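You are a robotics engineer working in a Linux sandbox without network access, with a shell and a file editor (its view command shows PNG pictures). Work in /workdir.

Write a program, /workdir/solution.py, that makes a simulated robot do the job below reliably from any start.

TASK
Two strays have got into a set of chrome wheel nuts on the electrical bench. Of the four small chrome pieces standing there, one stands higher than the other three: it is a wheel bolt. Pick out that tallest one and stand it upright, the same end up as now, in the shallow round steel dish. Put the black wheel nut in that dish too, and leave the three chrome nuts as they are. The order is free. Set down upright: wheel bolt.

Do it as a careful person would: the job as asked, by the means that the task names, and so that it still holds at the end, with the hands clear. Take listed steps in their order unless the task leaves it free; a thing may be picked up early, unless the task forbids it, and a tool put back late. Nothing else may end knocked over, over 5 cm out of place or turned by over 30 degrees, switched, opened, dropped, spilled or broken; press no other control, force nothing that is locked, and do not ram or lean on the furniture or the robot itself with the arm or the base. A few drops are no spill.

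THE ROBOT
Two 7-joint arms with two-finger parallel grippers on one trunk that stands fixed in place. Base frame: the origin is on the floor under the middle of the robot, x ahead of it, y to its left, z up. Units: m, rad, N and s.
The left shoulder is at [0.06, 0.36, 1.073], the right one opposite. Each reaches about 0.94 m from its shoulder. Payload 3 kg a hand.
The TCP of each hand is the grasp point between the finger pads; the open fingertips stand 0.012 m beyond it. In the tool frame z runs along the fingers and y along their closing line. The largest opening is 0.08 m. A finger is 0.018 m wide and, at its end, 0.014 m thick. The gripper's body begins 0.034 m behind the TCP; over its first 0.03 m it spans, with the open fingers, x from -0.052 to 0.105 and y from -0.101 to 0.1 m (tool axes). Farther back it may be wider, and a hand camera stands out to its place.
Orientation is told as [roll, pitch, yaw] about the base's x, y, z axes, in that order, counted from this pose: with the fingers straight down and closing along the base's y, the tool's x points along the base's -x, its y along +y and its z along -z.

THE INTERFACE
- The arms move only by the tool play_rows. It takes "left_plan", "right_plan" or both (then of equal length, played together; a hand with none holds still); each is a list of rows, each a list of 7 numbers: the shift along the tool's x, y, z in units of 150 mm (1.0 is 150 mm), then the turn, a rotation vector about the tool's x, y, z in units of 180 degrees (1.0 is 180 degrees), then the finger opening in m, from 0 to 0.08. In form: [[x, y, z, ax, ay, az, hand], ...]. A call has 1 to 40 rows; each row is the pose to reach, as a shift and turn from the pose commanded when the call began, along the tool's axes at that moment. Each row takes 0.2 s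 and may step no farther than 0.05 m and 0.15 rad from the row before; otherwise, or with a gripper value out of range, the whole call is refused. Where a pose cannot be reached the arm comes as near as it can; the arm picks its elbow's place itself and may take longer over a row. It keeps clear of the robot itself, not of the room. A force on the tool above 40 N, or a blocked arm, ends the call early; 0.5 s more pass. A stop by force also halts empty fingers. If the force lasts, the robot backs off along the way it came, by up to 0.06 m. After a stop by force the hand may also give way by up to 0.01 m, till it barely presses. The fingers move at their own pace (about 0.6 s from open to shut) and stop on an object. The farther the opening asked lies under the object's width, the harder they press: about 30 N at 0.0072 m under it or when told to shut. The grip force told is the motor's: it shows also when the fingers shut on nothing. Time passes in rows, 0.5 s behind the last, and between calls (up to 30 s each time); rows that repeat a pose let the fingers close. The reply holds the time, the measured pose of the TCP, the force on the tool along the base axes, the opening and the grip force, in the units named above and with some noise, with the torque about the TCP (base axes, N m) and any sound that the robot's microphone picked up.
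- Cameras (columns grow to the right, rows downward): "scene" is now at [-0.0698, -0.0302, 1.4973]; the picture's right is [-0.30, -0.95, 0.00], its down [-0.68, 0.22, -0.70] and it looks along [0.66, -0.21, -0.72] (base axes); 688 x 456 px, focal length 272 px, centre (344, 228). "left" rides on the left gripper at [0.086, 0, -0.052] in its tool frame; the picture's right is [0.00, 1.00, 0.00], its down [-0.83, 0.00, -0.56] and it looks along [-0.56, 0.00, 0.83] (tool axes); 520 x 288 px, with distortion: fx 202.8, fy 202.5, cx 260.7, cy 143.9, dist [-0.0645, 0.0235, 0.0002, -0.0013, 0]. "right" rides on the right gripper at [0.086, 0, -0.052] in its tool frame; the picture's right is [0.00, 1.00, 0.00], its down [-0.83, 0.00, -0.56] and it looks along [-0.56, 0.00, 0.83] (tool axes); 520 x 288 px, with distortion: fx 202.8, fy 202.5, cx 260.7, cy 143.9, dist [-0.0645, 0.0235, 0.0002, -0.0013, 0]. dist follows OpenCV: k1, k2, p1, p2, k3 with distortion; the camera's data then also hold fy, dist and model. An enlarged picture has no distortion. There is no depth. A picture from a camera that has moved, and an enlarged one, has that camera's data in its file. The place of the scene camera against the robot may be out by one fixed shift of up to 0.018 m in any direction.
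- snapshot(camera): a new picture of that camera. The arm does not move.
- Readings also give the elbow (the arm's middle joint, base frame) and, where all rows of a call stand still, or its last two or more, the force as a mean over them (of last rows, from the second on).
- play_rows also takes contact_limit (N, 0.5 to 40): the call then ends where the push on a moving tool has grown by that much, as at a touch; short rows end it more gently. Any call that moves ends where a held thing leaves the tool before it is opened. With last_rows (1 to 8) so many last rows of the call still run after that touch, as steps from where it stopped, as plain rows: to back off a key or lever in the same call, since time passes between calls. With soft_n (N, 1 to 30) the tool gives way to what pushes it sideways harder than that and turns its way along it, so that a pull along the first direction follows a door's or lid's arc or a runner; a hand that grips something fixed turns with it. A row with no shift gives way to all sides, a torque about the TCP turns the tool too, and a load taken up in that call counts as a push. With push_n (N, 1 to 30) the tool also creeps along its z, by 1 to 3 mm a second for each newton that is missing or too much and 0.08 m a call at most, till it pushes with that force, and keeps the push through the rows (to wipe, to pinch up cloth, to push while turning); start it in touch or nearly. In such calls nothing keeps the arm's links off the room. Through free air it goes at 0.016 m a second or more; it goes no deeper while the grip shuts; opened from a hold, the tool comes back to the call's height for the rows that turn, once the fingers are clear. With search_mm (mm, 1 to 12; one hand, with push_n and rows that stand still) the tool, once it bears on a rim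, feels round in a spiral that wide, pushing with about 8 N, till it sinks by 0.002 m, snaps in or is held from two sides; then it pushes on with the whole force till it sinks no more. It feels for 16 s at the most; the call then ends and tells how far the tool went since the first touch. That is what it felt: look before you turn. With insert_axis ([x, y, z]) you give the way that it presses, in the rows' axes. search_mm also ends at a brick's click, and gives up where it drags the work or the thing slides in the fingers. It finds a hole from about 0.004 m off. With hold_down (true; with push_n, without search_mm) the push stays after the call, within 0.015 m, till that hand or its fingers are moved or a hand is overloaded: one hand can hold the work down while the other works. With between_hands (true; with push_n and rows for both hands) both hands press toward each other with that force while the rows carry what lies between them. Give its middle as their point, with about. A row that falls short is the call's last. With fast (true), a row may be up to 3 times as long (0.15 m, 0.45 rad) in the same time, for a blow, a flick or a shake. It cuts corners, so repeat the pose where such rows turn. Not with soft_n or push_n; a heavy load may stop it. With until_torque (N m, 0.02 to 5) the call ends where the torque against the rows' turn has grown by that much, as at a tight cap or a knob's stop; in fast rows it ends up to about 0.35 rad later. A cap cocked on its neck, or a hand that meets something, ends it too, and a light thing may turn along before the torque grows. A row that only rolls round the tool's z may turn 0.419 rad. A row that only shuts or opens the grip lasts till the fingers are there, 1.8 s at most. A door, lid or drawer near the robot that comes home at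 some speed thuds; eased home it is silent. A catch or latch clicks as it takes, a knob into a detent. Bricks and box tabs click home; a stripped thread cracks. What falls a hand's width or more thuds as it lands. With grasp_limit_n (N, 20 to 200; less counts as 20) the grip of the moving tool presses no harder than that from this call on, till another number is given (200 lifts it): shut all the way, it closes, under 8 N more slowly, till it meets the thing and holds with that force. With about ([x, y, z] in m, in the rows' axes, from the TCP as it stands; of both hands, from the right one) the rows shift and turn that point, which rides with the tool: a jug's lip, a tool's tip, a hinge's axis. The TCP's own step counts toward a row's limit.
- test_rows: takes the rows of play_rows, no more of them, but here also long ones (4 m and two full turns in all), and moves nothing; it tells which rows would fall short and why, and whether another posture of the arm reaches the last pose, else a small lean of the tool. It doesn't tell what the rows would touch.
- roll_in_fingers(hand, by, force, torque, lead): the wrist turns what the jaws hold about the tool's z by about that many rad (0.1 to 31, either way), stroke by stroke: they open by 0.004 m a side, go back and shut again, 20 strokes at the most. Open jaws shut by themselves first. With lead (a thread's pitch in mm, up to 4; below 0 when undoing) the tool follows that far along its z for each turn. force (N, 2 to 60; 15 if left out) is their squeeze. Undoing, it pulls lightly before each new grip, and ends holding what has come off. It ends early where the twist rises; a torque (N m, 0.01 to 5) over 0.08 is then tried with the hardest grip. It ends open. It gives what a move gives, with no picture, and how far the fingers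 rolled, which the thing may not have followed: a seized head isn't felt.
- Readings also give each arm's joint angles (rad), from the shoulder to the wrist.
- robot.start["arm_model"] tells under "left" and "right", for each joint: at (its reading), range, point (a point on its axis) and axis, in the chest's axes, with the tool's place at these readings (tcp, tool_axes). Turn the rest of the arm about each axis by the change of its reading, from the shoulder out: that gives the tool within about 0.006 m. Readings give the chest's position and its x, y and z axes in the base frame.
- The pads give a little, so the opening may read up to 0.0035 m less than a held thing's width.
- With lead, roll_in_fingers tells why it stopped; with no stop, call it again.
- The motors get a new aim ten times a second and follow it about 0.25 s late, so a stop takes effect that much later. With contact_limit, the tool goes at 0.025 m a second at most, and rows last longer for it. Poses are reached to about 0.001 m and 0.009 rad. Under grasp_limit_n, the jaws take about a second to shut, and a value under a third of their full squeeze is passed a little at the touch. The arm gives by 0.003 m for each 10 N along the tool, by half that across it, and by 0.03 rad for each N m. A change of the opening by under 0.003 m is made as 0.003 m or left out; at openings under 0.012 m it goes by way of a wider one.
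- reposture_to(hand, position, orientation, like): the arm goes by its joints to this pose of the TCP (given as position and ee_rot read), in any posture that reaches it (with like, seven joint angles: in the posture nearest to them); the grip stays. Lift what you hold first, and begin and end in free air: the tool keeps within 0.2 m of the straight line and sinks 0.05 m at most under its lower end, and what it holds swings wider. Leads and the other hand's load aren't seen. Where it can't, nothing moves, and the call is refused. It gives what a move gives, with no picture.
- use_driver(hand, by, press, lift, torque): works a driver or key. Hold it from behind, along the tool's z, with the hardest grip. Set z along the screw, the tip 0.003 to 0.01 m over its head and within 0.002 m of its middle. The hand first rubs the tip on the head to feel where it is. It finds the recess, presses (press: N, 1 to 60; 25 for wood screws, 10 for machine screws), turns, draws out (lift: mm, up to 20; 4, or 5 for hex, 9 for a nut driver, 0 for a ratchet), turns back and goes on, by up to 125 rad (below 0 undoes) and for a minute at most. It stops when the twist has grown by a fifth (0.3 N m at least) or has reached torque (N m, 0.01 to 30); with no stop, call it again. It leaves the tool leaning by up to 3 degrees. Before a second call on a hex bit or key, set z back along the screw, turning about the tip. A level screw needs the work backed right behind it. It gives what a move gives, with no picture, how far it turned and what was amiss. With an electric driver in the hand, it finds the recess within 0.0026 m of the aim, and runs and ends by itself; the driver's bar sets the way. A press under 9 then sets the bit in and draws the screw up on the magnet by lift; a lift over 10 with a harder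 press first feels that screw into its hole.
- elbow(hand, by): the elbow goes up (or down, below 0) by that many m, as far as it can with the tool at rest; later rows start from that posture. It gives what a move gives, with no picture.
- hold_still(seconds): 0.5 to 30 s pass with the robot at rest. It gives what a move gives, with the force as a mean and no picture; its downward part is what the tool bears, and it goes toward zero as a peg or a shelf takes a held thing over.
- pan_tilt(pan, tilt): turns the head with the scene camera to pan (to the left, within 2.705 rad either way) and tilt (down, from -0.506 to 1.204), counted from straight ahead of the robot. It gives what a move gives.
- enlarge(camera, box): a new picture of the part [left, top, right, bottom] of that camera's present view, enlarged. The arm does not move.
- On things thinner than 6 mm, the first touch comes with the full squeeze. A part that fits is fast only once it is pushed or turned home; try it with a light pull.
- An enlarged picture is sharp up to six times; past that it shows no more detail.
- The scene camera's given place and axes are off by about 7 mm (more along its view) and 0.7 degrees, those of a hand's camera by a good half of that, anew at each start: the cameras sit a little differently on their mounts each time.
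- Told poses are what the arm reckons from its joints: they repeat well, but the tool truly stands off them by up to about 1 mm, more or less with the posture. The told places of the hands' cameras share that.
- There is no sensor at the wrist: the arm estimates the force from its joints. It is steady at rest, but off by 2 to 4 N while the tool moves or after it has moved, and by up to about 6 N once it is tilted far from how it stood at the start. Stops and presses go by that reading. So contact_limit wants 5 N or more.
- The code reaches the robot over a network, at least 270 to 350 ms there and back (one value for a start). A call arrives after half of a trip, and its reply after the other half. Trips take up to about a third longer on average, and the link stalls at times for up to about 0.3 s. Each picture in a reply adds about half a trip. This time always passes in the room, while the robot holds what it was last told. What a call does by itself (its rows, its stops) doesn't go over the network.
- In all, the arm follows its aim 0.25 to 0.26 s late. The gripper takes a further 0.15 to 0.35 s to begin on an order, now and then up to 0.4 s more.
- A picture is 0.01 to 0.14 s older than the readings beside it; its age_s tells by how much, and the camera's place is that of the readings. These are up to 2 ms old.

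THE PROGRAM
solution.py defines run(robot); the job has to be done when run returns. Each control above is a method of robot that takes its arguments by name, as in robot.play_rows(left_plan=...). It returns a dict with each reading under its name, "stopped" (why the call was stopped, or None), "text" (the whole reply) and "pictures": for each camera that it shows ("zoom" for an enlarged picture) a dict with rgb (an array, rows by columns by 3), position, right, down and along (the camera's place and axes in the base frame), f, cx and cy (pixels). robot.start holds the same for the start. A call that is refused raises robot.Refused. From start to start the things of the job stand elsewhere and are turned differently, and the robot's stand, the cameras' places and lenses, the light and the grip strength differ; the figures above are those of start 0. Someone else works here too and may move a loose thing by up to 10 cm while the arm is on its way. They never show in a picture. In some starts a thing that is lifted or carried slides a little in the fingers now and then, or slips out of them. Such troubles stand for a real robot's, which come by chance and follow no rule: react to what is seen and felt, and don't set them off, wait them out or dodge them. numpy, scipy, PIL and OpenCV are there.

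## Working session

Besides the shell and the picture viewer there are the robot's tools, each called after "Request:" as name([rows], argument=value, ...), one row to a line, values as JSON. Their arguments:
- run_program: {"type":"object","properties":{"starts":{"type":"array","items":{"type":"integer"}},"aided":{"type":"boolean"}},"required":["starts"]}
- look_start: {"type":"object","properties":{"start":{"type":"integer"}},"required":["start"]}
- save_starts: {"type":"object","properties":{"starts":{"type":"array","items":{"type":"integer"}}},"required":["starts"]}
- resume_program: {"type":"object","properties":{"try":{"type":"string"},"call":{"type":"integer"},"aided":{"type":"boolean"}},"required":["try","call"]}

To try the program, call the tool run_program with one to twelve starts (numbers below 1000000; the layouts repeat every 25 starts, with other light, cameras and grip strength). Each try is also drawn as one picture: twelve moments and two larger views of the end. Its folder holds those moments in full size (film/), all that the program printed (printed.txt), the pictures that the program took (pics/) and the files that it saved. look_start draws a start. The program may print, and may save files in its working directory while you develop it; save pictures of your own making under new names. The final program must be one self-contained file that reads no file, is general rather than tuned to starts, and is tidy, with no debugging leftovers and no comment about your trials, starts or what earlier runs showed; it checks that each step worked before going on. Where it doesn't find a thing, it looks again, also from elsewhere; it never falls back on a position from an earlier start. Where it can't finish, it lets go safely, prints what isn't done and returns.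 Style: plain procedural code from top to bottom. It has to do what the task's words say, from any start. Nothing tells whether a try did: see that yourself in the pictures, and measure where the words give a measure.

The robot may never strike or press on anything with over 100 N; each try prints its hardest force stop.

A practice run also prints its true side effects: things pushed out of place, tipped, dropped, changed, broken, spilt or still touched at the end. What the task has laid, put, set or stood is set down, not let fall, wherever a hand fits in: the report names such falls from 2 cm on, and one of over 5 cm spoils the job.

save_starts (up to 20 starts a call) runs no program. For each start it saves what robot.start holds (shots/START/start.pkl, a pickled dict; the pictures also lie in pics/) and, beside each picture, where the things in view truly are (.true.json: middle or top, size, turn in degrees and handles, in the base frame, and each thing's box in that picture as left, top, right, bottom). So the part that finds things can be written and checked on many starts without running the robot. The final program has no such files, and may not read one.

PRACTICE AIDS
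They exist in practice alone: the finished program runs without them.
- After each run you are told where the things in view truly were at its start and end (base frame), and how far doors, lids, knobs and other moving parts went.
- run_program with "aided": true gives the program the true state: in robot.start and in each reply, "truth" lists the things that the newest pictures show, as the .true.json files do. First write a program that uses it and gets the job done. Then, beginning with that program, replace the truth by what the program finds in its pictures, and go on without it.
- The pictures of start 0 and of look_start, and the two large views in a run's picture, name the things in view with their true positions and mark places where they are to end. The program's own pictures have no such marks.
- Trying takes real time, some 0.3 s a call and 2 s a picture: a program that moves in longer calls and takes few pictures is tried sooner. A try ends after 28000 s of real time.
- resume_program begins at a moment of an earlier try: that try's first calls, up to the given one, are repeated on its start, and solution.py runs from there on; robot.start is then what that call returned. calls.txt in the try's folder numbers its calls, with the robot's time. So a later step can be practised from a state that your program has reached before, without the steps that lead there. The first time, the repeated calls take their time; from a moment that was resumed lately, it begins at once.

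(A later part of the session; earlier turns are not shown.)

```bash
cd /workdir; wc -l dev/core.py; sed -n 1,380p dev/core.py
```

```text
1028 dev/core.py
"""Stand the wheel bolt upright in the steel dish and put the black wheel nut in with it.

The hand cameras survey the bench. Stereo gives the heights of all that stands there, and
outlines matched to the pictures' edges give the dish, the nuts and the taller bolt. Each
piece is then taken where the hand has most room, set down by touch and checked by sight.

A hand pose is (x, y, z, heading, lean): the fingers close along a level line at right
angles to the heading, and lean toward the heading from straight down.
"""
import cv2
import numpy as np
from scipy import ndimage
from scipy.spatial.transform import Rotation

UP = np.array([0.0, 0.0, 1.0])
RISE = np.array([0.0, 0.0, 1.0, 0.0, 0.0])
FINGERS_DOWN = np.diag([-1.0, 1.0, -1.0])
SIDE = {"left": 1, "right": -1}
OPEN = 0.08
REACH = 0.71
APPROACH_MARGIN = 0.011
RELEASE_MARGIN = 0.008
SURVEY_BOX = (60, 0, 460, 222)
MAX_STEPS = 24
MAX_SURVEYS = 4
HEADINGS = np.radians(np.arange(-260, 96, 10))
LEANS = np.radians(np.arange(-55, 46, 5))

BENCH = 0.86
TRAVEL = BENCH + 0.28
DISH_FLOOR = 0.014
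PIECE_RADIUS = 0.0115
THREAD_PITCH = 0.002
BLACK = 0.4
STRAYS = ("nut", "bolt")
MAP_CORNER = np.array([0.45, -0.65, BENCH])
MAP_SHAPE = (140, 260, 56)
MAP_CELL = 0.005

# Solids of revolution: side profile and sharp rings as (radius, height over the foot).
# Grips on a lying piece are (place along the axis from the middle, width there).
SHAPES = {
    "bolt": dict(
        name="wheel bolt", height=0.048, width=0.012, grip_at=0.038,
        lying_grips=[(0.012, 0.012), (-0.018, 0.019)], lying_slope=-0.1,
        profile=[(0.0087, 0), (0.0087, 0.0135), (0.011, 0.016), (0.0058, 0.0235), (0.0058, 0.0473)],
        rings=[(0.0087, 0), (0.011, 0.016), (0.0058, 0.0235), (0.0058, 0.0473)]),
    "nut": dict(
        name="black wheel nut", height=0.03, width=0.021, grip_at=0.025,
        lying_grips=[(-0.004, 0.021)], lying_slope=0.0,
        profile=[(0.0103, 0), (0.0103, 0.021), (0.0095, 0.021), (0.0075, 0.03)],
        rings=[(0.0103, 0), (0.0075, 0.03), (0.006, 0.03)]),
    "dish": dict(
        height=0.05,
        profile=[(0.05, 0), (0.057, 0.048), (0.06, 0.048), (0.06, 0.05)],
        rings=[(0.06, 0.049), (0.056, 0.05), (0.048, DISH_FLOOR)]),
}

readings = {}
cameras = {}


# ---------------------------------------------------------------- geometry

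def unit(vectors):
    return vectors / np.maximum(np.linalg.norm(vectors, axis=-1, keepdims=True), 1e-9)


def grid(*axes):
    return np.stack(np.meshgrid(*axes, indexing="ij"), -1).reshape(-1, len(axes))


def level(angles):
    """Level unit vectors at these angles from straight ahead."""
    return np.stack([np.cos(angles), np.sin(angles), np.zeros_like(angles)], -1)


def apart(a, b):
    """Distance between two places as seen from above."""
    return np.linalg.norm(a[..., :2] - b[..., :2], axis=-1)


def segment_distance(points, a, b):
    share = np.clip((points - a) @ (b - a) / ((b - a) @ (b - a)), 0, 1)
    return np.linalg.norm(points - a - share[..., None] * (b - a), axis=-1)


def tool_axes(poses):
    angles = np.stack([-poses[..., 4], poses[..., 3]], -1)
    return Rotation.from_euler("yz", angles).as_matrix() @ FINGERS_DOWN


def standing(axis):
    return abs(axis[2]) > 0.5


def rest_height(kind, axis):
    """Height of a thing's middle over what its lower end rests on."""
    profile, flat, rise = SHAPES[kind]["profile"], np.hypot(*axis[:2]), axis[2] * SHAPES[kind]["height"] / 2
    return max(profile[0][0] * flat + rise, profile[-1][0] * flat - rise)


def bearing(vectors):
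    return np.arctan2(vectors[..., 1], vectors[..., 0])


def sloping(angles, slopes):
    """Unit vectors for each of these bearings and slopes."""
    angles, slopes = grid(angles, slopes).T
    return list(unit(level(angles) + slopes[:, None] * UP))


# ---------------------------------------------------------------- the arms

def shoulder(hand):
    return np.array([0.06, 0.36 * SIDE[hand], 1.073])


def wrist(hand, poses):
    """Centre of the wrist, and the direction in which it is set off from the tool's axis."""
    along = tool_axes(poses)[..., 2]
    back = poses[..., :3] - 0.207 * along
    inward = shoulder(hand) - back
    offset = unit(inward - (inward * along).sum(-1, keepdims=True) * along)
    return back + 0.088 * offset, offset


def stretch(hand, poses):
    return np.linalg.norm(wrist(hand, poses)[0] - shoulder(hand), axis=-1)


def twist(hand, poses):
    """Angle of the last joint, signed alike for both arms."""
    rough = poses[..., 3] - bearing(poses[..., :3] - shoulder(hand))
    exact = bearing(np.einsum("...ij,...i->...j", tool_axes(poses), wrist(hand, poses)[1]))
    return SIDE[hand] * (rough + (exact - rough + np.pi) % (2 * np.pi) - np.pi)


def within_reach(hand, pose):
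    """The pose, drawn in toward the shoulder as far as the arm needs."""
    pose = np.array(pose, float)
    while stretch(hand, pose) > REACH + 0.004:
        pose[:2] += 0.002 * unit((shoulder(hand) - pose[:3])[:2])
    return pose


def measured(hand):
    """Position and axes of the tool by the last readings."""
    turn = Rotation.from_euler("xyz", readings[hand + "_ee_rot"]).as_matrix()
    return np.array(readings[hand + "_position"], float), turn @ FINGERS_DOWN


def pose_now(hand):
    position, axes = measured(hand)
    heading = SIDE[hand] * np.arctan2(-axes[0, 1], axes[1, 1])
    heading = SIDE[hand] * ((heading + 4.6) % (2 * np.pi) - 4.6)
    return np.r_[position, heading, np.arctan2(axes[:, 2] @ level(heading), -axes[2, 2])]


def rows_to(hand, poses, gap):
    position, axes = measured(hand)
    turns = Rotation.from_matrix(axes.T @ tool_axes(poses)).as_rotvec()
    return np.c_[(poses[:, :3] - position) @ axes / 0.15, turns / np.pi, np.full(len(poses), gap)].tolist()


def line(start, end, step):
    """Poses on the way from one pose to another, at most a step and a small turn apart."""
    way = end - start
    count = int(max(np.linalg.norm(way[:3]) / step, np.linalg.norm(way[3:]) / 0.12)) + 1
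    return np.linspace(start, end, count + 1)[1:]


def is_at(hand, pose):
    miss = pose - pose_now(hand)
    return np.linalg.norm(miss[:3]) < 0.006 and np.linalg.norm(miss[3:]) < 0.04


def follow(robot, hand, poses, gap, **limits):
    """Go through these poses. True if the hand got to the last one without a stop."""
    while len(poses):
        count = min(40, np.sum(np.cumsum(np.linalg.norm(np.diff(poses[:, 3:], axis=0), axis=1)) < 2.7) + 1)
        try:
            readings.update(robot.play_rows(**{hand + "_plan": rows_to(hand, poses[:count], gap)}, **limits))
        except robot.Refused:
            return False
        if readings["stopped"] or not is_at(hand, poses[count - 1]):
            return False
        poses = poses[count:]
    return True


def move(robot, hand, pose, gap, step=0.035, **limits):
    return follow(robot, hand, line(pose_now(hand), pose, step), gap, **limits)


def opening(hand):
    return float(np.clip(readings[hand + "_finger_gap"], 0, OPEN))


def set_fingers(robot, hand, gap):
    """Open or shut the fingers and tell the opening that they came to."""
    readings.update(robot.play_rows(**{hand + "_plan": [[0, 0, 0, 0, 0, 0, gap]] * 2}))
    return opening(hand)


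def high(hand, x, y, heading=None, lean=-0.6):
    """A pose at the height of travel; unless told otherwise, with the camera looking straight down."""
    return within_reach(hand, [x, y, TRAVEL, -np.pi * SIDE[hand] if heading is None else heading, lean])


def travel(robot, hand, pose):
    """Lift the empty hand straight out of the clutter and swing it to a high pose, elbow up."""
    start, gap = pose_now(hand), opening(hand)
    if start[2] < TRAVEL - 0.1:
        move(robot, hand, within_reach(hand, start + 0.07 * RISE), gap, step=0.015)
    if start[2] < TRAVEL - 0.02:
        move(robot, hand, high(hand, *start[:2], *start[3:]), gap)
    bend = np.interp(stretch(hand, pose), [0.42, 0.6, 0.72], [2.4, 1.6, 0.7])
    joints = [-SIDE[hand] * bearing(pose[:3] - shoulder(hand)), 1.5 - 0.75 * bend, 0, bend, 0, 0.8, twist(hand, pose)]
    orientation = Rotation.from_matrix(tool_axes(pose) @ FINGERS_DOWN).as_euler("xyz")
    try:
        readings.update(robot.reposture_to(hand=hand, position=pose[:3].tolist(), orientation=orientation.tolist(),
                                           like=[float(angle) for angle in joints]))
    except robot.Refused:
        pass
    return move(robot, hand, pose, OPEN)


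def park(robot, hand):
    rest = high(hand, 0.6, 0.52 * SIDE[hand], lean=-0.4) + 0.04 * RISE
    if not is_at(hand, rest):
        travel(robot, hand, rest)


def bring(robot, hand, pose):
    """Bring one hand over the bench, with the other out of its way."""
    park(robot, "left" if hand == "right" else "right")
    return travel(robot, hand, pose)


def finger_points(gap):
    """Points on the two fingers, in tool axes."""
    x, share, z = grid([-0.0105, 0, 0.0105], [0, 1], np.linspace(0.012, -0.036, 13)).T
    finger = np.c_[x, gap / 2 + share * np.interp(-z, [0.006, 0.026], [0.015, 0.026]), z]
    return finger, finger * [1, -1, 1]


def body_points():
    """Points on the gripper's body, the block on its back and its camera, in tool axes."""
    camera = [(0.09, -0.047), (0.11, -0.065), (0.092, -0.084), (0.074, -0.066), (0.05, -0.082)]
    return np.vstack([
        grid([-0.018, 0.018], np.linspace(-0.102, 0.102, 27), [-0.035]),
        grid([-0.026, 0.026], np.linspace(-0.102, 0.102, 15), [-0.07, -0.11]),
        grid(np.linspace(-0.053, -0.029, 9), [-0.016, 0, 0.016], [-0.044]),
        grid([-0.053], [-0.016, 0.016], [-0.056, -0.069, -0.082]),
        [(x, y, z) for x, z in camera for y in (-0.016, 0, 0.016)]])


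# ---------------------------------------------------------------- pictures

def project(view, points):
    seen = (points - view["eye"]) @ view["axes"].T
    return seen[..., :2] / np.maximum(seen[..., 2:], 1e-3) * view["f"] + view["centre"] - 0.5


def as_view(shot):
    return dict(rgb=shot["rgb"], grey=shot["rgb"].astype("f4").mean(2), edges={}, f=shot["f"],
                eye=np.array(shot["position"]), axes=np.array([shot["right"], shot["down"], shot["along"]]),
                centre=np.array([shot["cx"], shot["cy"]]), clear=np.ones(shot["rgb"].shape[:2], "f4"))


def picture(robot, hand, box):
    """An undistorted picture from a hand's camera, with the fingers masked out."""
    view = as_view(robot.enlarge(camera=hand, box=[int(edge) for edge in box])["pictures"]["zoom"])
    position, axes = measured(hand)
    view["eye"] += axes @ cameras[hand]["shift"]
    for finger in finger_points(readings[hand + "_finger_gap"] - 0.002):
        corners = project(view, position + (finger * [1.1, 1, 1]) @ axes.T)
        cv2.fillConvexPoly(view["clear"], cv2.convexHull(corners.astype("i4")), 0)
    return view


def close_up(robot, hand, point, radius):
    """A picture enlarged to show this far round a point."""
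    camera = cameras[hand]
    position, axes = measured(hand)
    local = (point - position) @ axes
    size = np.array(camera["rgb"].shape[1::-1])
    zoom = np.clip(size[1] * np.linalg.norm(local - camera["eye"]) / (2 * radius * camera["f"]), 1, 6)
    corner = np.clip(project(camera, local) - size / zoom / 2, 0, size - size / zoom)
    return picture(robot, hand, np.r_[corner, corner + size / zoom])


def edge_map(view, sigma):
    """Doubled edge direction, weighted by how clear the edge is, and the mask of what is in sight."""
    sigma = 2 ** (round(2 * np.log2(max(sigma, 1.0))) / 2)
    if sigma not in view["edges"]:
        image = cv2.GaussianBlur(view["rgb"].astype("f4"), (0, 0), sigma)
        gx, gy = cv2.Sobel(image, -1, 1, 0), cv2.Sobel(image, -1, 0, 1)
        xx, yy, xy = (gx * gx).sum(2), (gy * gy).sum(2), (gx * gy).sum(2)
        energy = xx + yy
        grain = 6 * np.percentile(energy, 30) + 150 / sigma ** 2
        weight = view["clear"] / (energy / 2 + cv2.GaussianBlur(energy, (0, 0), 2.5 * sigma) / 2 + grain)
        view["edges"][sigma] = np.dstack([(xx - yy) * weight, 2 * xy * weight, view["clear"]]).astype("f4")
    return view["edges"][sigma]


def sample(image, pixels):
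    return cv2.remap(image, pixels.astype("f4"), None, cv2.INTER_LINEAR)


def match(view, points, tangents, shifts, blur):
    """For each shift of an outline: how well edges run along it, and the share of it in sight."""
    steps = project(view, points + 1e-4 * tangents) - project(view, points)
    angle = 2 * np.arctan2(steps[:, 1], steps[:, 0])
    depth = np.mean((points - view["eye"]) @ view["axes"][2])
    edges = sample(edge_map(view, blur * view["f"] / depth), project(view, points + shifts[:, None]))
    return -(edges[..., 0] @ np.cos(angle) + edges[..., 1] @ np.sin(angle)) / len(points), edges[..., 2].mean(1)


def calibrate(robot, hand):
    """Find where the camera truly sits on the hand from where it sees the open fingers."""
    view = as_view(robot.enlarge(camera=hand, box=[130, 150, 390, 288])["pictures"]["zoom"])
    position, axes = measured(hand)
    pad_edges = np.array([
        [(8.6, 2, 10.5), (8.6, 12.5, 10.5)], [(8.6, 8.8, 9.5), (8.6, 8.9, -3.5)],
        [(8.6, 1, -4.5), (8.6, 7.9, -4.5)], [(7.6, 7.8, -4.5), (-7.6, 7.8, -4.5)],
        [(-8.6, 1, -4.5), (-8.6, 6.8, -4.5)], [(8.6, 13.5, 9.5), (8.6, 13.7, -3.5)]]) / 1000
    pad_edges += [0.0015, readings[hand + "_finger_gap"] / 2, -0.0008]
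    ends = position + np.vstack([pad_edges, pad_edges * [1, -1, 1]]) @ axes.T
    points = np.linspace(ends[:, 0], ends[:, 1], 8).reshape(-1, 3)
    tangents = np.tile(unit(ends[:, 1] - ends[:, 0]), (8, 1))
    shift = np.zeros(3)
    for span, count, blur in [(0.015, 31, 0.0006), (0.0015, 13, 0.0002)]:
        shifts = shift + grid(*[np.linspace(-span, span, count)] * 3)
        scores = match(view, points, tangents, -shifts @ axes.T, blur)[0]
        shift = shifts[scores.argmax()]
    if scores.max() > 0.5:
        cameras[hand].update(shift=shift, calibrated=True)


# ---------------------------------------------------------------- finding things

def outline(kind, middle, axis, eye):
    """Points and tangents of the rings and sides of a thing that can be seen from the eye."""
    shape = SHAPES[kind]
    profile = np.array(shape["profile"])
    foot = middle - axis * shape["height"] / 2
    sight = eye - foot
    near = unit(sight - (sight @ axis) * axis)
    side = np.cross(axis, near)
    points, tangents = [], []
    for radius, height in shape["rings"]:
        angle = np.linspace(0, 2 * np.pi, min(int(radius * 4200), 72), endpoint=False)[:, None]
        points.append(foot + height * axis + radius * (np.cos(angle) * near + np.sin(angle) * side))
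        tangents.append(np.cos(angle) * side - np.sin(angle) * near)
    for (r0, z0), (r1, z1) in zip(profile[:-1], profile[1:]):
        if z1 - z0 < 0.003:
            continue
        grazing = (r0 + (r1 - r0) / (z1 - z0) * (sight @ axis - z0)) / max(sight @ near, 1e-6)
        share = np.linspace(0.1, 0.9, min(int((z1 - z0) / 0.0015), 16))[:, None]
        for sign in (1, -1) if abs(grazing) < 1 else ():
            out = grazing * near + sign * np.sqrt(1 - grazing ** 2) * side
            points.append(foot + (z0 + share * (z1 - z0)) * axis + (r0 + share * (r1 - r0)) * out)
            tangents.append(np.tile(unit((z1 - z0) * axis + (r1 - r0) * out), (len(share), 1)))
    points, tangents = np.vstack(points), np.vstack(tangents)
    lengths = np.linspace(0.002, 0.13 if kind == "dish" else 0.05, 25)[:, None]
    rays = points[:, None] + unit(eye - points)[:, None] * lengths - foot
    height = rays @ axis
    radius = np.linalg.norm(rays - height[..., None] * axis, axis=2)
    wall = np.interp(height, profile[:, 1], profile[:, 0], left=-1, right=-1)
    within = (radius[:, :1] < wall[:, :1] - 0.001) & (kind == "dish")
    hidden = (np.where(within, radius > wall, radius < wall - 0.0005) & (wall > 0)).any(1)
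    return points[~hidden], tangents[~hidden]


def thread_match(view, centre, axis, shifts):
    """For each shift of the bolt: how purely its shank shows the thread's stripes; and how far the view can tell."""
    sight = view["eye"] - centre
    near = unit(sight - (sight @ axis) * axis)
```

```bash
cd /workdir; sed -n 380,720p dev/core.py
```

```text
    near = unit(sight - (sight @ axis) * axis)
    weight = np.interp(THREAD_PITCH * view["f"] * (sight @ near) / (sight @ sight), [2.5, 4], [0, 0.4])
    if not weight:
        return 0.0, 0.0
    across, along = grid(np.linspace(-0.8, 0.8, 4), np.arange(41) * THREAD_PITCH / 4 + 0.001).T[..., None]
    points = centre + along * axis + 0.006 * (np.sqrt(1 - across ** 2) * near + across * np.cross(axis, near))
    steps = np.diff(sample(view["grey"], project(view, points + shifts[:, None])).reshape(len(shifts), 4, 41))
    power = np.abs(steps @ 1j ** np.arange(40)) ** 2 / 20
    return (power / ((steps ** 2).sum(2) + 80)).mean(1), weight


def fit(views, kind, spot, axes, span, blur, slack=0):
    """The best match of a shape resting within span of a spot, its axis along one of these.

    Slack lets each view be out by so many steps, for views from both hands and from afar.
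    """
    steps = np.linspace(-span, span, 2 * round(span / blur / 1.2) + 1)
    shifts = grid(steps, steps, [0.0])
    best = dict(kind=kind, spot=spot, axis=axes[0], score=0.0)
    for axis in axes:
        total, seen = np.zeros(len(shifts)), np.zeros(len(shifts))
        centre = spot + rest_height(kind, axis) * UP
        for view in views:
            agreement, share = match(view, *outline(kind, centre, axis, view["eye"]), shifts, blur)
            if kind == "bolt":
                stripes, weight = thread_match(view, centre, axis, shifts)
                agreement += weight * (stripes - agreement)
            loose = ndimage.maximum_filter(agreement.reshape(len(steps), -1), 2 * slack + 1).ravel()
            total += 0.8 * loose + 0.2 * agreement
            seen += share
        scores = total / np.maximum(seen, 2.0 if slack else 0.6 * len(views))
        if scores.max() > best["score"]:
            best.update(spot=spot + shifts[scores.argmax()], axis=axis, score=scores.max())
    return best


def score(thing):
    return thing["score"]


def middle(thing):
    return thing["spot"] + rest_height(thing["kind"], thing["axis"]) * UP


def core_of(piece):
    """Ends of the line round which a piece is a rod of PIECE_RADIUS."""
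    half = piece["axis"] * (SHAPES[piece["kind"]]["height"] / 2 - 0.008)
    return middle(piece) - half, middle(piece) + half


def refine(views, thing, span):
    """A thing's place again, more exactly, from close pictures."""
    for reach, blur, swing, slack in [(span, 0.0012, 0.4, 1), (0.004, 0.0006, 0.1, 2)]:
        axes = [thing["axis"]]
        if not standing(thing["axis"]):
            axes = list(Rotation.from_rotvec(np.outer(np.linspace(-swing, swing, 7), UP)).apply(thing["axis"]))
        thing = fit(views, thing["kind"], thing["spot"], axes, reach, blur, slack * (len(views) > 1))
    return thing


def in_sight(views, point):
    return [view for view in views if sample(view["clear"], project(view, point[None, None]))[0, 0] > 0.5]


def shade(views, thing):
    """How bright a piece is against the surface round it, in red, green and blue."""
    inside = middle(thing) + grid(*[np.linspace(-0.007, 0.007, 5)] * 3)
    around = thing["spot"] + 0.03 * level(np.linspace(0, 2 * np.pi, 40))
    ratios = []
    for view in in_sight(views, middle(thing)):
        piece, surface = (sample(view["rgb"], project(view, points[None]))[0] for points in (inside, around))
        ratios.append(piece.mean(0) / np.maximum(np.percentile(surface, 60, axis=0), 1))
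    return np.median(ratios or [np.ones(3)], axis=0)


def right_colour(views, piece):
    """The nut must be black, but for the gleam on its flats when it lies; the bolt must be a bright grey."""
    ratios = shade(views, piece)
    if piece["kind"] == "nut":
        return ratios.mean() < BLACK + (0 if standing(piece["axis"]) else 0.16)
    return ratios.mean() > BLACK and np.ptp(ratios) < 0.24 * ratios.mean()


def attitudes(kind):
    """The directions that a piece's axis may have: upright, and those in which it can come to rest after a fall."""
    lying = sloping(np.radians(np.arange(0, 360, 15)), [SHAPES[kind]["lying_slope"]])
    return [UP], lying + ([-UP] if kind == "nut" else [])


def least_score(piece):
    """The score that shows a piece to be there. A lying bolt has faint edges, but nothing else looks like it."""
    return 0.38 if piece["kind"] == "bolt" and not standing(piece["axis"]) else 0.52


def candidates(views, kind, seeds, axes, blur, slack=0):
    """Likely places of a stray near the seeds, best first."""
    found = []
    for seed in seeds:
        piece = fit(in_sight(views, seed + 0.02 * UP), kind, seed, axes, 0.014, blur, slack)
        if piece["score"] > 0.23 and right_colour(views, piece):
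            found.append(piece)
    found.sort(key=score, reverse=True)
    return [piece for rank, piece in enumerate(found)
            if all(apart(piece["spot"], better["spot"]) > 0.015 for better in found[:rank])]


def identify(views, kind, seeds):
    """The stray of this kind near the seeds, from close pictures; None if it is not there.

    A standing chrome piece is the bolt only if the bolt's tall outline fits it better than a nut's low one.
    A lying piece may have one end propped up on something.
    """
    found = []
    for piece in [piece for axes in attitudes(kind) for piece in candidates(views, kind, seeds, axes, 0.0012)[:3]]:
        piece, rival = refine(views, piece, 0.004), 0.0
        if not standing(piece["axis"]):
            slopes = sloping([bearing(piece["axis"])], [-0.5, -0.3, 0.1, 0.3, 0.5])
            propped = max((refine(views, dict(piece, axis=axis), 0.006) for axis in slopes), key=score)
            piece = propped if propped["score"] > piece["score"] + 0.02 else piece
        elif kind == "bolt":
            rival = refine(views, dict(piece, kind="nut"), 0.006)["score"]
        if piece["score"] > max(least_score(piece), rival):
            found.append(piece)
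    return max(found, key=score, default=None)


def look_round(robot, point, radius):
    """Three enlarged pictures of a place, from its left, its right and the front."""
    hand = "left" if point[1] > 0 else "right"
    views = []
    for dx, dy in [(-0.05, 0.12), (-0.16, 0.0), (-0.05, -0.12)]:
        pose = high(hand, point[0] + dx, point[1] + SIDE[hand] * dy)
        if views:
            move(robot, hand, pose, OPEN)
        else:
            bring(robot, hand, pose)
        views.append(close_up(robot, hand, point + 0.02 * UP, radius))
    return views


def confirm(robot, guesses):
    """Look closely at the likeliest places in turn, till the stray is at one."""
    for guess in guesses[:4]:
        piece = identify(look_round(robot, guess["spot"], 0.055), guess["kind"], [guess["spot"]])
        if piece:
            return piece
    return None


def search_near(robot, scene, kind, point):
    """Find a stray on the bench round the place where it was last, leaving out the things known to be there."""
    point = np.r_[point[:2], BENCH]
    views = look_round(robot, point, 0.14)
    seeds = point + grid(*[np.arange(-5, 6) * 0.026] * 2, [0])
    seeds = seeds[(apart(seeds, point) < 0.14) & (apart(seeds, scene["dish"]["spot"]) > 0.05) & (seeds[:, 0] > scene["front"])]
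    guesses = [guess for axes in attitudes(kind) for guess in candidates(views, kind, seeds, axes, 0.0012)
               if distance(scene, middle(guess)[None], kind)[0] > 0]
    return confirm(robot, sorted(guesses, key=score, reverse=True))


def inspect_dish(robot, dish):
    """Look into the dish. Returns where it is now, or None, and the strays in it."""
    views = look_round(robot, dish["spot"], 0.085)
    dish = refine(views, dish, 0.03)
    if dish["score"] < 0.4:
        return None, {}
    seeds = dish["spot"] + grid([-0.026, 0, 0.026], [-0.026, 0, 0.026], [DISH_FLOOR])
    found = [identify(views, kind, seeds) for kind in STRAYS]
    return dish, {piece["kind"]: piece for piece in found if piece and apart(piece["spot"], dish["spot"]) < 0.045}


def stereo(view, others):
    """Points of the room at the view's edges, each on the level plane where the other views agree with it."""
    def detail(shot):
        image = np.log(shot["grey"] + 30)
        return cv2.GaussianBlur(image, (0, 0), 0.9) - cv2.GaussianBlur(image, (0, 0), 3)

    def pooled(image):
        return cv2.GaussianBlur(image, (0, 0), 2.2)

    def lens(shot):
        x, y = shot["centre"] - 0.5
        return np.array([[shot["f"], 0, x], [0, shot["f"], y], [0, 0, 1]]) @ shot["axes"]

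    own, to_ray = detail(view), np.linalg.inv(lens(view))
    energy = pooled(own * own)
    energy += np.percentile(energy, 25)
    nearness = np.arange(0.7, 6.4, 0.035)
    agreement = np.zeros((len(others), len(nearness)) + own.shape, "f4")
    for layers, other in zip(agreement, others):
        image = detail(other)
        for layer, near in zip(layers, nearness):
            plane = lens(other) @ (np.eye(3) - near * np.outer(view["eye"] - other["eye"], UP)) @ to_ray
            warped = cv2.warpPerspective(image, plane, own.shape[::-1], flags=cv2.INTER_LINEAR | cv2.WARP_INVERSE_MAP)
            layer[:] = 2 * pooled(own * warped) / (energy + pooled(warped * warped))
    mean = agreement.mean(0)
    best, choice = mean.max(0), mean.argmax(0)
    rival = np.where(np.abs(np.arange(len(nearness))[:, None, None] - choice) > 7, mean, -1).max(0)
    weakest = np.take_along_axis(agreement.min(0), choice[None], 0)[0]
    slope = cv2.Sobel(own, -1, 1, 0) ** 2 + cv2.Sobel(own, -1, 0, 1) ** 2
    sure = ndimage.binary_opening((best > 0.6) & (best > rival + 0.1), np.ones((2, 2))) & (weakest > 0.5)
    rows, columns = np.nonzero(sure & (slope > 0.8 * cv2.GaussianBlur(slope, (0, 0), 3)) & (view["clear"] > 0))
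    rays = np.c_[columns, rows, np.ones(len(rows))] @ to_ray.T
    return view["eye"] - rays / (nearness[choice[rows, columns]] * rays[:, 2])[:, None]


def height_map(clouds):
    """Height over the bench of each map cell, from the points that several clouds or many neighbours bear out."""
    spans = [(start, start + count * MAP_CELL) for start, count in zip(MAP_CORNER - MAP_CELL / 2, MAP_SHAPE)]
    counts = np.array([np.histogramdd(cloud, MAP_SHAPE, spans)[0] for cloud in clouds], "f4")
    near = 27 * ndimage.uniform_filter(counts, (1, 3, 3, 3))
    solid = counts.any(0) & ((np.minimum(near, 5).sum(0) > 8.5) | (near.sum(0) > 35))
    heights = (solid * np.arange(MAP_SHAPE[2])).max(2) * MAP_CELL
    broad = ndimage.uniform_filter((heights > 0.014).astype(float), 5) > 0.35
    return heights * (heights > np.where(broad, 0.014, 0.024))


def survey(robot, count):
    """Look over the whole bench, each time from somewhat other places. None if there is no dish."""
    views, clouds = [], []
    aside = 0.02 * level(2.4 * count)[:2] * (count > 0)
    for hand, side in SIDE.items():
        for x, y in np.array([(0.8, 0.32), (0.8, 0.1), (0.63, 0.1), (0.63, 0.32)]) + aside:
            bring(robot, hand, high(hand, x, side * (y + 0.04)))
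            if not cameras[hand]["calibrated"]:
                calibrate(robot, hand)
            group = [picture(robot, hand, SURVEY_BOX)]
            for pose in high(hand, x, side * y), high(hand, x - 0.04, side * y):
                move(robot, hand, pose, OPEN)
                group.append(picture(robot, hand, SURVEY_BOX))
            views.append(group.pop(1))
            clouds.append(stereo(views[-1], group))
    points = np.vstack(clouds)
    on_bench = points[np.abs(points[:, 2] - BENCH) < 0.008]
    if len(on_bench) < 100:
        return None
    front = np.percentile(on_bench[:, 0], 1)
    spots = (MAP_CORNER + MAP_CELL * grid(*map(range, MAP_SHAPE[:2]), [0])).reshape(MAP_SHAPE[:2] + (3,))
    heights = height_map(clouds) * (spots[..., 0] > front + 0.005)

    rim = ndimage.maximum_filter(np.abs(heights - SHAPES["dish"]["height"]) < 0.011, 27)
    seeds = spots[::12, ::12][rim[::12, ::12]]
    dishes = [fit(in_sight(views, seed), "dish", seed, [UP], 0.032, 0.0025, 1) for seed in seeds]
    if not dishes:
        return None
    dish, strays = inspect_dish(robot, max(dishes, key=score))
    if dish is None:
        return None
    heights[apart(spots, dish["spot"]) < np.where(heights < 0.063, 0.072, 0.058)] = 0

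    tops = ndimage.maximum_filter(heights, 5)
    for kind in [kind for kind in STRAYS if kind not in strays]:
        for axes, lowest in zip(attitudes(kind), [0.6 * SHAPES[kind]["height"], 0.014]):
            small = (tops > lowest) & (tops < 0.063)
            piece = confirm(robot, candidates(views, kind, spots[::4, ::4][small[::4, ::4]], axes, 0.0015, 1))
            if piece:
                strays[kind] = piece
                away = segment_distance(spots + (middle(piece)[2] - BENCH) * UP, *core_of(piece))
                heights[(away < 0.024) & (heights < 2 * rest_height(kind, piece["axis"]) + 0.015)] = 0
                break
    solid = (np.arange(MAP_SHAPE[2]) * MAP_CELL < heights[..., None] + 0.001) & (heights[..., None] > 0)
    field = (ndimage.distance_transform_edt(~solid) - ndimage.distance_transform_edt(solid)) * MAP_CELL
    return dict(field=field - np.sign(field) * MAP_CELL / 2, front=front, dish=dish, strays=strays, failed=[], shifts=0)


# ---------------------------------------------------------------- planning

def in_dish(scene, kind):
    piece = scene["strays"].get(kind)
    return piece is not None and apart(piece["spot"], scene["dish"]["spot"]) < 0.045


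def in_place(scene, kind):
    return in_dish(scene, kind) and (kind == "nut" or standing(scene["strays"][kind]["axis"]))


def distance(scene, points, kind, within=False):
    """Distance of points from the clutter, the stray of the other kind and the dish; negative inside these.

    The dish is hollow for what comes down within its rim, and solid for all else.
    """
    cells = np.moveaxis((points - MAP_CORNER) / MAP_CELL, -1, 0)
    room = ndimage.map_coordinates(scene["field"], cells, order=1, mode="nearest")
    radius, above = apart(points, scene["dish"]["spot"]), points[..., 2] - BENCH - SHAPES["dish"]["height"]
    beside = np.where(within, 0.056 + 0.2 * np.minimum(above, 0) - radius, radius - 0.06)
    room = np.minimum(room, np.where((beside > 0) & (above > 0), np.hypot(beside, above), np.maximum(beside, above)))
    for other in scene["strays"].values():
        if other["kind"] != kind:
            room = np.minimum(room, segment_distance(points, *core_of(other)) - PIECE_RADIUS)
    return room


def clearance(scene, hand, poses, kind, gap, hold=None, slide=0.0):
    """The least room round the hand, its wrist and what it holds, were that to slide down a little."""
    axes = tool_axes(poses)
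    within = apart(poses, scene["dish"]["spot"])[:, None] < 0.056

    def placed(points):
        return poses[:, None, :3] + points @ axes.transpose(0, 2, 1)

    centre, offset = wrist(hand, poses)
    across = 0.05 * np.cross(axes[..., 2], offset)
    links = np.stack([centre - across, centre + across, centre - 0.088 * offset, poses[:, :3] - 0.15 * axes[..., 2]], 1)
    room = distance(scene, placed(np.vstack(finger_points(gap))), kind, within).min(1)
    for points, radius in [(placed(body_points()), 0.0), (links, 0.055)]:
        room = np.minimum(room, np.minimum(distance(scene, points, kind), points[..., 2] - BENCH).min(1) - radius)
    if hold:
        core = hold["middle"] + np.linspace(-1, 1, 5)[:, None] * hold["axis"] * (SHAPES[kind]["height"] / 2 - 0.008)
        room = np.minimum(room, distance(scene, placed(core) - slide * UP, kind, within).min(1) - PIECE_RADIUS)
    return room


def pose_costs(scene, hand, poses, kind, gap, least, hold=None):
    """Low for roomy and easy poses, infinite for those out of reach or with less than the least room."""
    reach = np.maximum(stretch(hand, poses), stretch(hand, poses + 0.07 * RISE))
    turn = twist(hand, poses)
    costs = np.full(len(poses), np.inf)
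    fair = (reach < REACH) & (turn > -3.55) & (turn < 1.95)
    if fair.any():
        room = clearance(scene, hand, poses[fair], kind, gap, hold)
        effort = 0.1 * np.exp((reach - REACH) / 0.01) + 0.01 * np.abs(turn + 3) + 0.1 * (poses[:, 4] + 0.3) ** 2
        costs[fair] = np.where(room > least, np.exp(-room / 0.006) + effort[fair], np.inf)
    return costs


def grips_on(piece):
    """Ways for the fingers to take a piece: across its axis, or a lying one also askew or end to end.

    Fingers that close askew need a wider gap, and swing the piece into line.
    """
    shape = SHAPES[piece["kind"]]
    if standing(piece["axis"]):
        grips = [dict(along=0.0, width=shape["width"], angle=0.0, skew=0.0, cost=0.0)]
    else:
        grips = [dict(along=along, width=width, angle=skew, skew=skew, cost=0.1 * rank + abs(skew))
                 for skew in (0.0, -0.5, 0.5) for rank, (along, width) in enumerate(shape["lying_grips"])]
        grips.append(dict(along=0.0, width=shape["height"], angle=np.pi / 2, skew=0.0, cost=0.3))
    return [dict(grip, gap=grip["width"] + 0.023 * abs(grip["skew"]) + APPROACH_MARGIN) for grip in grips]


def grasp_poses(hand, piece, lean, grip):
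```

```bash
cd /workdir; sed -n 720,1060p dev/core.py
```

```text
def grasp_poses(hand, piece, lean, grip):
    """Poses that take a standing piece by its upper part, or a lying one with the fingertips just off the surface."""
    if standing(piece["axis"]):
        point, headings = piece["spot"] + SHAPES[piece["kind"]]["grip_at"] * UP, SIDE[hand] * HEADINGS
    else:
        point = middle(piece) + grip["along"] * piece["axis"]
        point[2] = max(point[2], piece["spot"][2] + 0.001 + 0.012 * np.cos(lean) + 0.009 * abs(np.sin(lean)))
        headings = bearing(piece["axis"]) + grip["angle"] + np.pi * np.arange(-3, 3)
        headings = headings[np.abs(SIDE[hand] * headings - HEADINGS.mean()) < 3.1]
    return np.array([np.r_[point, heading, lean] for heading in headings])


def hold_of(piece, pose, grip):
    """How a piece sits in the hand, in tool axes, once it is gripped at this pose."""
    axes = tool_axes(pose - [0, 0, 0, grip["skew"], 0])
    return dict(kind=piece["kind"], middle=(middle(piece) - pose[:3]) @ axes, axis=piece["axis"] @ axes, width=grip["width"])


def place_poses(hand, hold, lean, spots):
    """For each spot and heading, the pose that sets the held piece down there; and its axis for each heading."""
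    poses = np.c_[np.zeros((len(HEADINGS), 3)), SIDE[hand] * HEADINGS, np.full(len(HEADINGS), lean)]
    offsets, axes = tool_axes(poses) @ hold["middle"], tool_axes(poses) @ hold["axis"]
    poses = np.tile(poses, (len(spots), 1, 1))
    poses[..., :3] = spots[:, None] + rest_height(hold["kind"], axes[0]) * UP - offsets
    return poses.reshape(-1, 5), axes


def dish_spots(scene, piece):
    """Spots on the dish's floor, with their costs. The nut's spot should leave a good one for the bolt."""
    spots = scene["dish"]["spot"] + grid(*[np.linspace(-0.024, 0.024, 9)] * 2, [DISH_FLOOR])
    spots = spots[apart(spots, scene["dish"]["spot"]) < 0.0256]
    costs = 4 * apart(spots, scene["dish"]["spot"])
    if piece["kind"] == "nut" and not in_place(scene, "bolt"):
        bolt = scene["strays"].get("bolt")
        if bolt is None or not standing(bolt["axis"]):
            bolt = dict(kind="bolt", spot=bench_spots(scene, piece)[0][0], axis=UP)
        plans = plans_for(dict(scene, strays={}), bolt, "dish", 0.001)
        later = np.min([np.full(len(spots), 2.0)] + [plan["spot_costs"] for plan in plans], axis=0)
        costs += (later + np.exp((0.026 - apart(spots[:, None], spots)) / 0.005)).min(1)
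    return spots, costs


def bench_spots(scene, piece):
    """Free spots on the bench, well in from its edge and near the piece and the dish, with their costs."""
    spots = grid(scene["front"] + np.arange(0.05, 0.2, 0.02), np.arange(-0.4, 0.41, 0.02), [BENCH])
    spots = spots[apart(spots, scene["dish"]["spot"]) > 0.09]
    free = np.minimum(distance(scene, spots + 0.01 * UP, piece["kind"]), spots[:, 0] - scene["front"])
    costs = 3 * np.exp(-free / 0.025) + 2 * (spots[:, 0] - scene["front"])
    costs += 0.7 * apart(spots, piece["spot"]) + 0.7 * apart(spots, scene["dish"]["spot"])
    best = np.argsort(costs)[:40:2]
    return spots[best], costs[best]


def standing_costs(scene, spots):
    """For a bolt lying on each spot, at each ten degrees of bearing: how hard it is to take it and stand it up."""
    costs = np.full((len(spots), 36), 1.4)
    for hand in SIDE:
        for step, axis in enumerate(sloping(np.radians(np.arange(0, 360, 10)), [SHAPES["bolt"]["lying_slope"]])):
            bolt = dict(kind="bolt", spot=np.zeros(3), axis=axis)
            grip = grips_on(bolt)[0]
            for pose in grasp_poses(hand, bolt, np.radians(-50), grip):
                if np.cos(pose[3] - bearing(axis)) > 0:
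                    poses = pose + np.pad(spots, [(0, 0), (0, 2)])
                    costs[:, step] = np.minimum(costs[:, step], pose_costs(scene, hand, poses, "bolt", grip["gap"], 0.001))
    return ndimage.uniform_filter1d(costs, 3, mode="wrap")


def picks_for(scene, piece, least):
    """For each hand, lean and grip, the best poses to take a piece, as (cost, hand, pose, grip), best first."""
    picks = []
    for hand in SIDE:
        for grip in grips_on(piece):
            for lean in LEANS:
                poses = grasp_poses(hand, piece, lean, grip)
                costs = pose_costs(scene, hand, poses, piece["kind"], grip["gap"], least) + grip["cost"]
                for failed in scene["failed"]:
                    costs += np.linalg.norm((poses - failed) * [50, 50, 50, 2, 3], axis=1) < 1
                best = np.argsort(costs)[:1 if standing(piece["axis"]) else 2]
                picks += [(costs[index], hand, poses[index], grip) for index in best if np.isfinite(costs[index])]
    return sorted(picks, key=lambda pick: pick[0])


def plans_for(scene, piece, aim, least):
    """Ways to move a piece: into the "dish", or onto the bench to "stand" it up or to "shift" it to a better spot."""
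    spots, spot_costs = (dish_spots if aim == "dish" else bench_spots)(scene, piece)
    lying = not standing(piece["axis"])
    later = standing_costs(scene, spots) if aim == "shift" and lying and piece["kind"] == "bolt" else np.zeros((len(spots), 36))
    plans = []
    for pick_cost, hand, pick, grip in picks_for(scene, piece, least):
        hold = hold_of(piece, pick, grip)
        lean = np.arctan2(-hold["axis"][0], -hold["axis"][2]) if aim == "stand" else pick[4]
        if abs(lean) > 1 or (aim == "stand" and (grip["along"] <= 0 or grip["skew"])) or len(plans) > 60:
            continue
        places, axes = place_poses(hand, hold, lean, spots)
        swing = np.abs(places[:, 3] - pick[3])
        effort = pick_cost + 0.03 * swing
        effort += (spot_costs[:, None] + later[:, np.rint(np.degrees(bearing(axes)) / 10).astype(int) % 36]).ravel()
        # The rim can keep a leaning hand from bringing a lying nut right down to the floor.
        for short in (0.0, 0.01) if aim == "dish" and lying else (0.0,):
            poses, gap = places + short * RISE, hold["width"] + RELEASE_MARGIN
            costs = np.where(swing < 2.9, effort + 40 * short, np.inf)
            costs[swing < 2.9] += pose_costs(scene, hand, poses[swing < 2.9], piece["kind"], gap, -0.003, hold)
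            if np.isfinite(costs).any():
                plans.append(dict(cost=costs.min(), spot_costs=costs.reshape(len(spots), -1).min(1), aim=aim, hand=hand,
                                  pick=pick, grip=grip, place=poses[costs.argmin()], short=short))
    return sorted(plans, key=lambda plan: plan["cost"])


def choose_plan(robot, scene, piece, aims):
    """Bring a hand over the piece with a plan that its arm can follow; None if there is none."""
    for least in (0.001, -0.004):
        for aim in aims:
            for plan in plans_for(scene, piece, aim, least)[:4]:
                hand, pick, place = plan["hand"], plan["pick"], plan["place"]
                if not bring(robot, hand, high(hand, *pick[:2], *pick[3:])):
                    continue
                lifted = np.linspace(pick, place, 8) + 0.05 * RISE
                rows = rows_to(hand, np.vstack([pick + 0.07 * RISE, pick, lifted, place]), OPEN)
                if "fall short" not in robot.test_rows(**{hand + "_plan": rows})["text"]:
                    return plan
    return None


def next_plan(robot, scene, undone):
    """The plan for the next move, or None.

    A lying bolt is stood up on the bench first. Where there is no direct way, a piece is shifted to a free spot.
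    A bolt that lies in the dish comes out before all else, and the nut makes way for it if that helps.
    """
    strays, moves = scene["strays"], []
    for kind in [kind for kind in undone if kind in strays]:
        direct = "stand" if kind == "bolt" and not standing(strays[kind]["axis"]) else "dish"
        moves.append((kind, [direct, "shift"] if scene["shifts"] < 4 else [direct]))
    if in_dish(scene, "bolt") and not in_place(scene, "bolt"):
        moves.reverse()
        if in_dish(scene, "nut") and plans_for(dict(scene, strays={}), strays["bolt"], "shift", -0.004):
            moves.insert(1, ("nut", ["shift"]))
    for kind, aims in moves:
        plan = choose_plan(robot, scene, strays[kind], aims)
        if plan:
            return dict(plan, kind=kind)
    return None


def clear_heights(scene, hand, poses, kind, gap, hold=None):
    """The poses, each raised till there is room to spare round the hand and what it holds."""
    poses = poses.copy()
    for _ in range(50):
        tight = (clearance(scene, hand, poses, kind, gap, hold, slide=0.012) < 0.01) & (poses[:, 2] < TRAVEL)
        if not tight.any():
            break
        poses[tight, 2] += 0.005
    return poses


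def route(scene, hand, hold, start, end):
    """Poses from a grip to over the end pose, above bare bench where that can be, and clear of all on the way."""
    corners = grid(np.arange(scene["front"] + 0.04, max(start[0], end[0]) + 0.05, 0.02), np.linspace(start[1], end[1], 9))
    options = []
    for corner in [(start[:2] + end[:2]) / 2, *corners]:
        legs = apart(start, corner), apart(corner, end)
        via = np.r_[corner, (start + (end - start) * legs[0] / max(sum(legs), 1e-6))[2:]]
        poses = np.vstack([start, line(start, via, 0.015), line(via, end, 0.015)]) + 0.03 * RISE
        cells = ((poses[:, :2] - MAP_CORNER[:2]) / MAP_CELL).T
        bare = np.minimum(ndimage.map_coordinates(scene["field"][..., 2], cells, order=1), poses[:, 0] - scene["front"])
        risk = sum(legs) * np.mean(1 + 10 * np.exp(-bare / 0.02))
        options.append((risk + (stretch(hand, poses).max() > REACH + 0.004), poses))
    poses = clear_heights(scene, hand, min(options, key=lambda option: option[0])[1], hold["kind"], hold["width"], hold)
    steps = np.abs(np.arange(len(poses)) - np.arange(len(poses))[:, None])
    poses[:, 2] = (poses[:, 2] - 0.015 * np.maximum(steps - 1, 0)).max(1)
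    poses = np.array([within_reach(hand, pose) for pose in poses])
    return np.vstack([line(start, poses[0], 0.015), poses[1:]])


# ---------------------------------------------------------------- handling

def holding(hand):
    return opening(hand) > 0.007


def pick_up(robot, scene, piece, plan):
    """Close in on a piece by sight and grip it. Returns the pose of the grip and the hold, or None."""
    hand, pick, grip, gap = plan["hand"], plan["pick"], plan["grip"], plan["grip"]["gap"]
    hover = clear_heights(scene, hand, pick[None] + 0.06 * RISE, piece["kind"], OPEN)[0]
    if not move(robot, hand, within_reach(hand, hover), OPEN, step=0.025):
        return None
    view = close_up(robot, hand, middle(piece), 0.045)
    seen = refine([view], piece, 0.014)
    if seen["score"] < least_score(seen) - 0.04:
        return None
    # The flatter the view, the less it tells of how far away the piece is.
    ahead = unit(middle(seen) - view["eye"]) * [1, 1, 0]
    seen["spot"] = seen["spot"] + ahead * (ahead @ ahead) * ((piece["spot"] - seen["spot"]) @ ahead)
    options = grasp_poses(hand, seen, pick[4], grip)
    pick = options[np.abs(options[:, 3] - pick[3]).argmin()]
    move(robot, hand, within_reach(hand, np.r_[pick[:2], hover[2], pick[3:]]), gap)
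    for _ in range(2):
        if not is_at(hand, pick):
            move(robot, hand, pick, gap, step=0.004, contact_limit=10)
    if np.linalg.norm((pose_now(hand) - pick)[:3]) > 0.004:
        return None
    between = refine([close_up(robot, hand, middle(seen), 0.04)], seen, 0.02)
    if between["score"] > 0.65 and apart(between["spot"], seen["spot"]) > 0.005:
        return None
    width = set_fingers(robot, hand, 0.0)
    if not -0.005 < width - grip["width"] < 0.003 + 0.012 * abs(grip["skew"]):
        set_fingers(robot, hand, gap)
        return None
    return pick, dict(hold_of(seen, pick, grip), width=max(width, grip["width"]))


def carry(robot, scene, hand, hold, end):
    """Bring the held piece over a pose. False if it slipped out or the arm was stopped."""
    return follow(robot, hand, route(scene, hand, hold, pose_now(hand), end), 0.0) and holding(hand)


def lower(robot, hand, place, past):
    """Lower the held piece till it touches, at most this far past the pose. False if it is lost or blocked.

    A piece that has slid down in the fingers touches early; an early touch counts once it repeats.
    """
    move(robot, hand, place + 0.012 * RISE, 0.0, step=0.004, contact_limit=7)
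    touch = np.inf
    for _ in range(4):
        if holding(hand):
            move(robot, hand, place - past * RISE, 0.0, step=0.001, contact_limit=5)
        earlier, touch = touch, pose_now(hand)[2] - place[2]
        if not holding(hand) or touch < 0.003 or abs(touch - earlier) < 0.002:
            break
        move(robot, hand, pose_now(hand) + 0.004 * RISE, 0.0)
    return holding(hand) and touch < 0.025


def transfer(robot, scene, piece, plan):
    """Move a piece as planned. True if it was set down there; else it is left, put back or was lost."""
    hand, place = plan["hand"], plan["place"].copy()
    taken = pick_up(robot, scene, piece, plan)
    if taken is None:
        scene["failed"].append(plan["pick"])
        return False
    pick, hold = taken
    fine = carry(robot, scene, hand, hold, place)
    if fine and plan["aim"] == "dish":
        dish = refine([close_up(robot, hand, middle(scene["dish"]), 0.1)], scene["dish"], 0.02)
        place[:3] += dish["spot"] - scene["dish"]["spot"]
        fine = dish["score"] > 0.35 and move(robot, hand, np.r_[place[:2], pose_now(hand)[2], place[3:]], 0.0)
    fine = fine and lower(robot, hand, place, 0.0 if plan["short"] else 0.004)
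    if not fine and holding(hand):
        scene["failed"].append(plan["pick"])
        if carry(robot, scene, hand, hold, pick):
            lower(robot, hand, pick, 0.004)
        elif holding(hand):
            lower(robot, hand, np.r_[pose_now(hand)[:2], pick[2], pose_now(hand)[3:]], 0.004)
    for _ in range(3):
        if set_fingers(robot, hand, hold["width"] + RELEASE_MARGIN) > hold["width"] + RELEASE_MARGIN - 0.002:
            break
    return fine


def look_again(robot, scene, kind, point):
    """See what came of handling a piece that was last at this point. False if the bench needs a new survey."""
    expected = {other for other in STRAYS if other != kind and in_dish(scene, other)}
    dish, contents = scene["dish"], {}
    if apart(point, dish["spot"]) < 0.15:
        dish, contents = inspect_dish(robot, dish)
        if dish is None or not expected <= set(contents):
            return False
    scene["dish"] = dish
    scene["strays"].update(contents)
    scene["strays"][kind] = contents.get(kind) or search_near(robot, scene, kind, point)
    return scene["strays"][kind] is not None


def run(robot):
    readings.update(robot.start)
    for hand in SIDE:
        position, axes = measured(hand)
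        camera = as_view(robot.start["pictures"][hand])
        cameras[hand] = dict(camera, eye=(camera["eye"] - position) @ axes, axes=camera["axes"] @ axes,
                             shift=np.zeros(3), calibrated=False)

    scene, surveys, set_down, undone = None, 0, set(), list(STRAYS)
    for steps_left in range(MAX_STEPS, -1, -1):
        while scene is None and surveys < MAX_SURVEYS:
            scene = survey(robot, surveys)
            surveys += 1
        if scene is None:
            break
        undone = [kind for kind in STRAYS if not (in_place(scene, kind) and kind in set_down)]
        if not undone or not steps_left:
            break

        plan = next_plan(robot, scene, undone)
        if plan:
            kind = plan["kind"]
            moved = transfer(robot, scene, scene["strays"][kind], plan)
            set_down = set_down | {kind} if moved and plan["aim"] == "dish" else set_down - {kind}
            scene["shifts"] = scene["shifts"] + moved if plan["aim"] == "shift" else 0
            if not look_again(robot, scene, kind, pose_now(plan["hand"])[:3]):
                scene = None
        elif all(in_place(scene, kind) for kind in undone):
            break
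        else:
            scene = None

    for hand in SIDE:
        park(robot, hand)
    for kind in undone:
        print(f"Not done: the {SHAPES[kind]['name']} was not seen set down in the dish as asked.")
```

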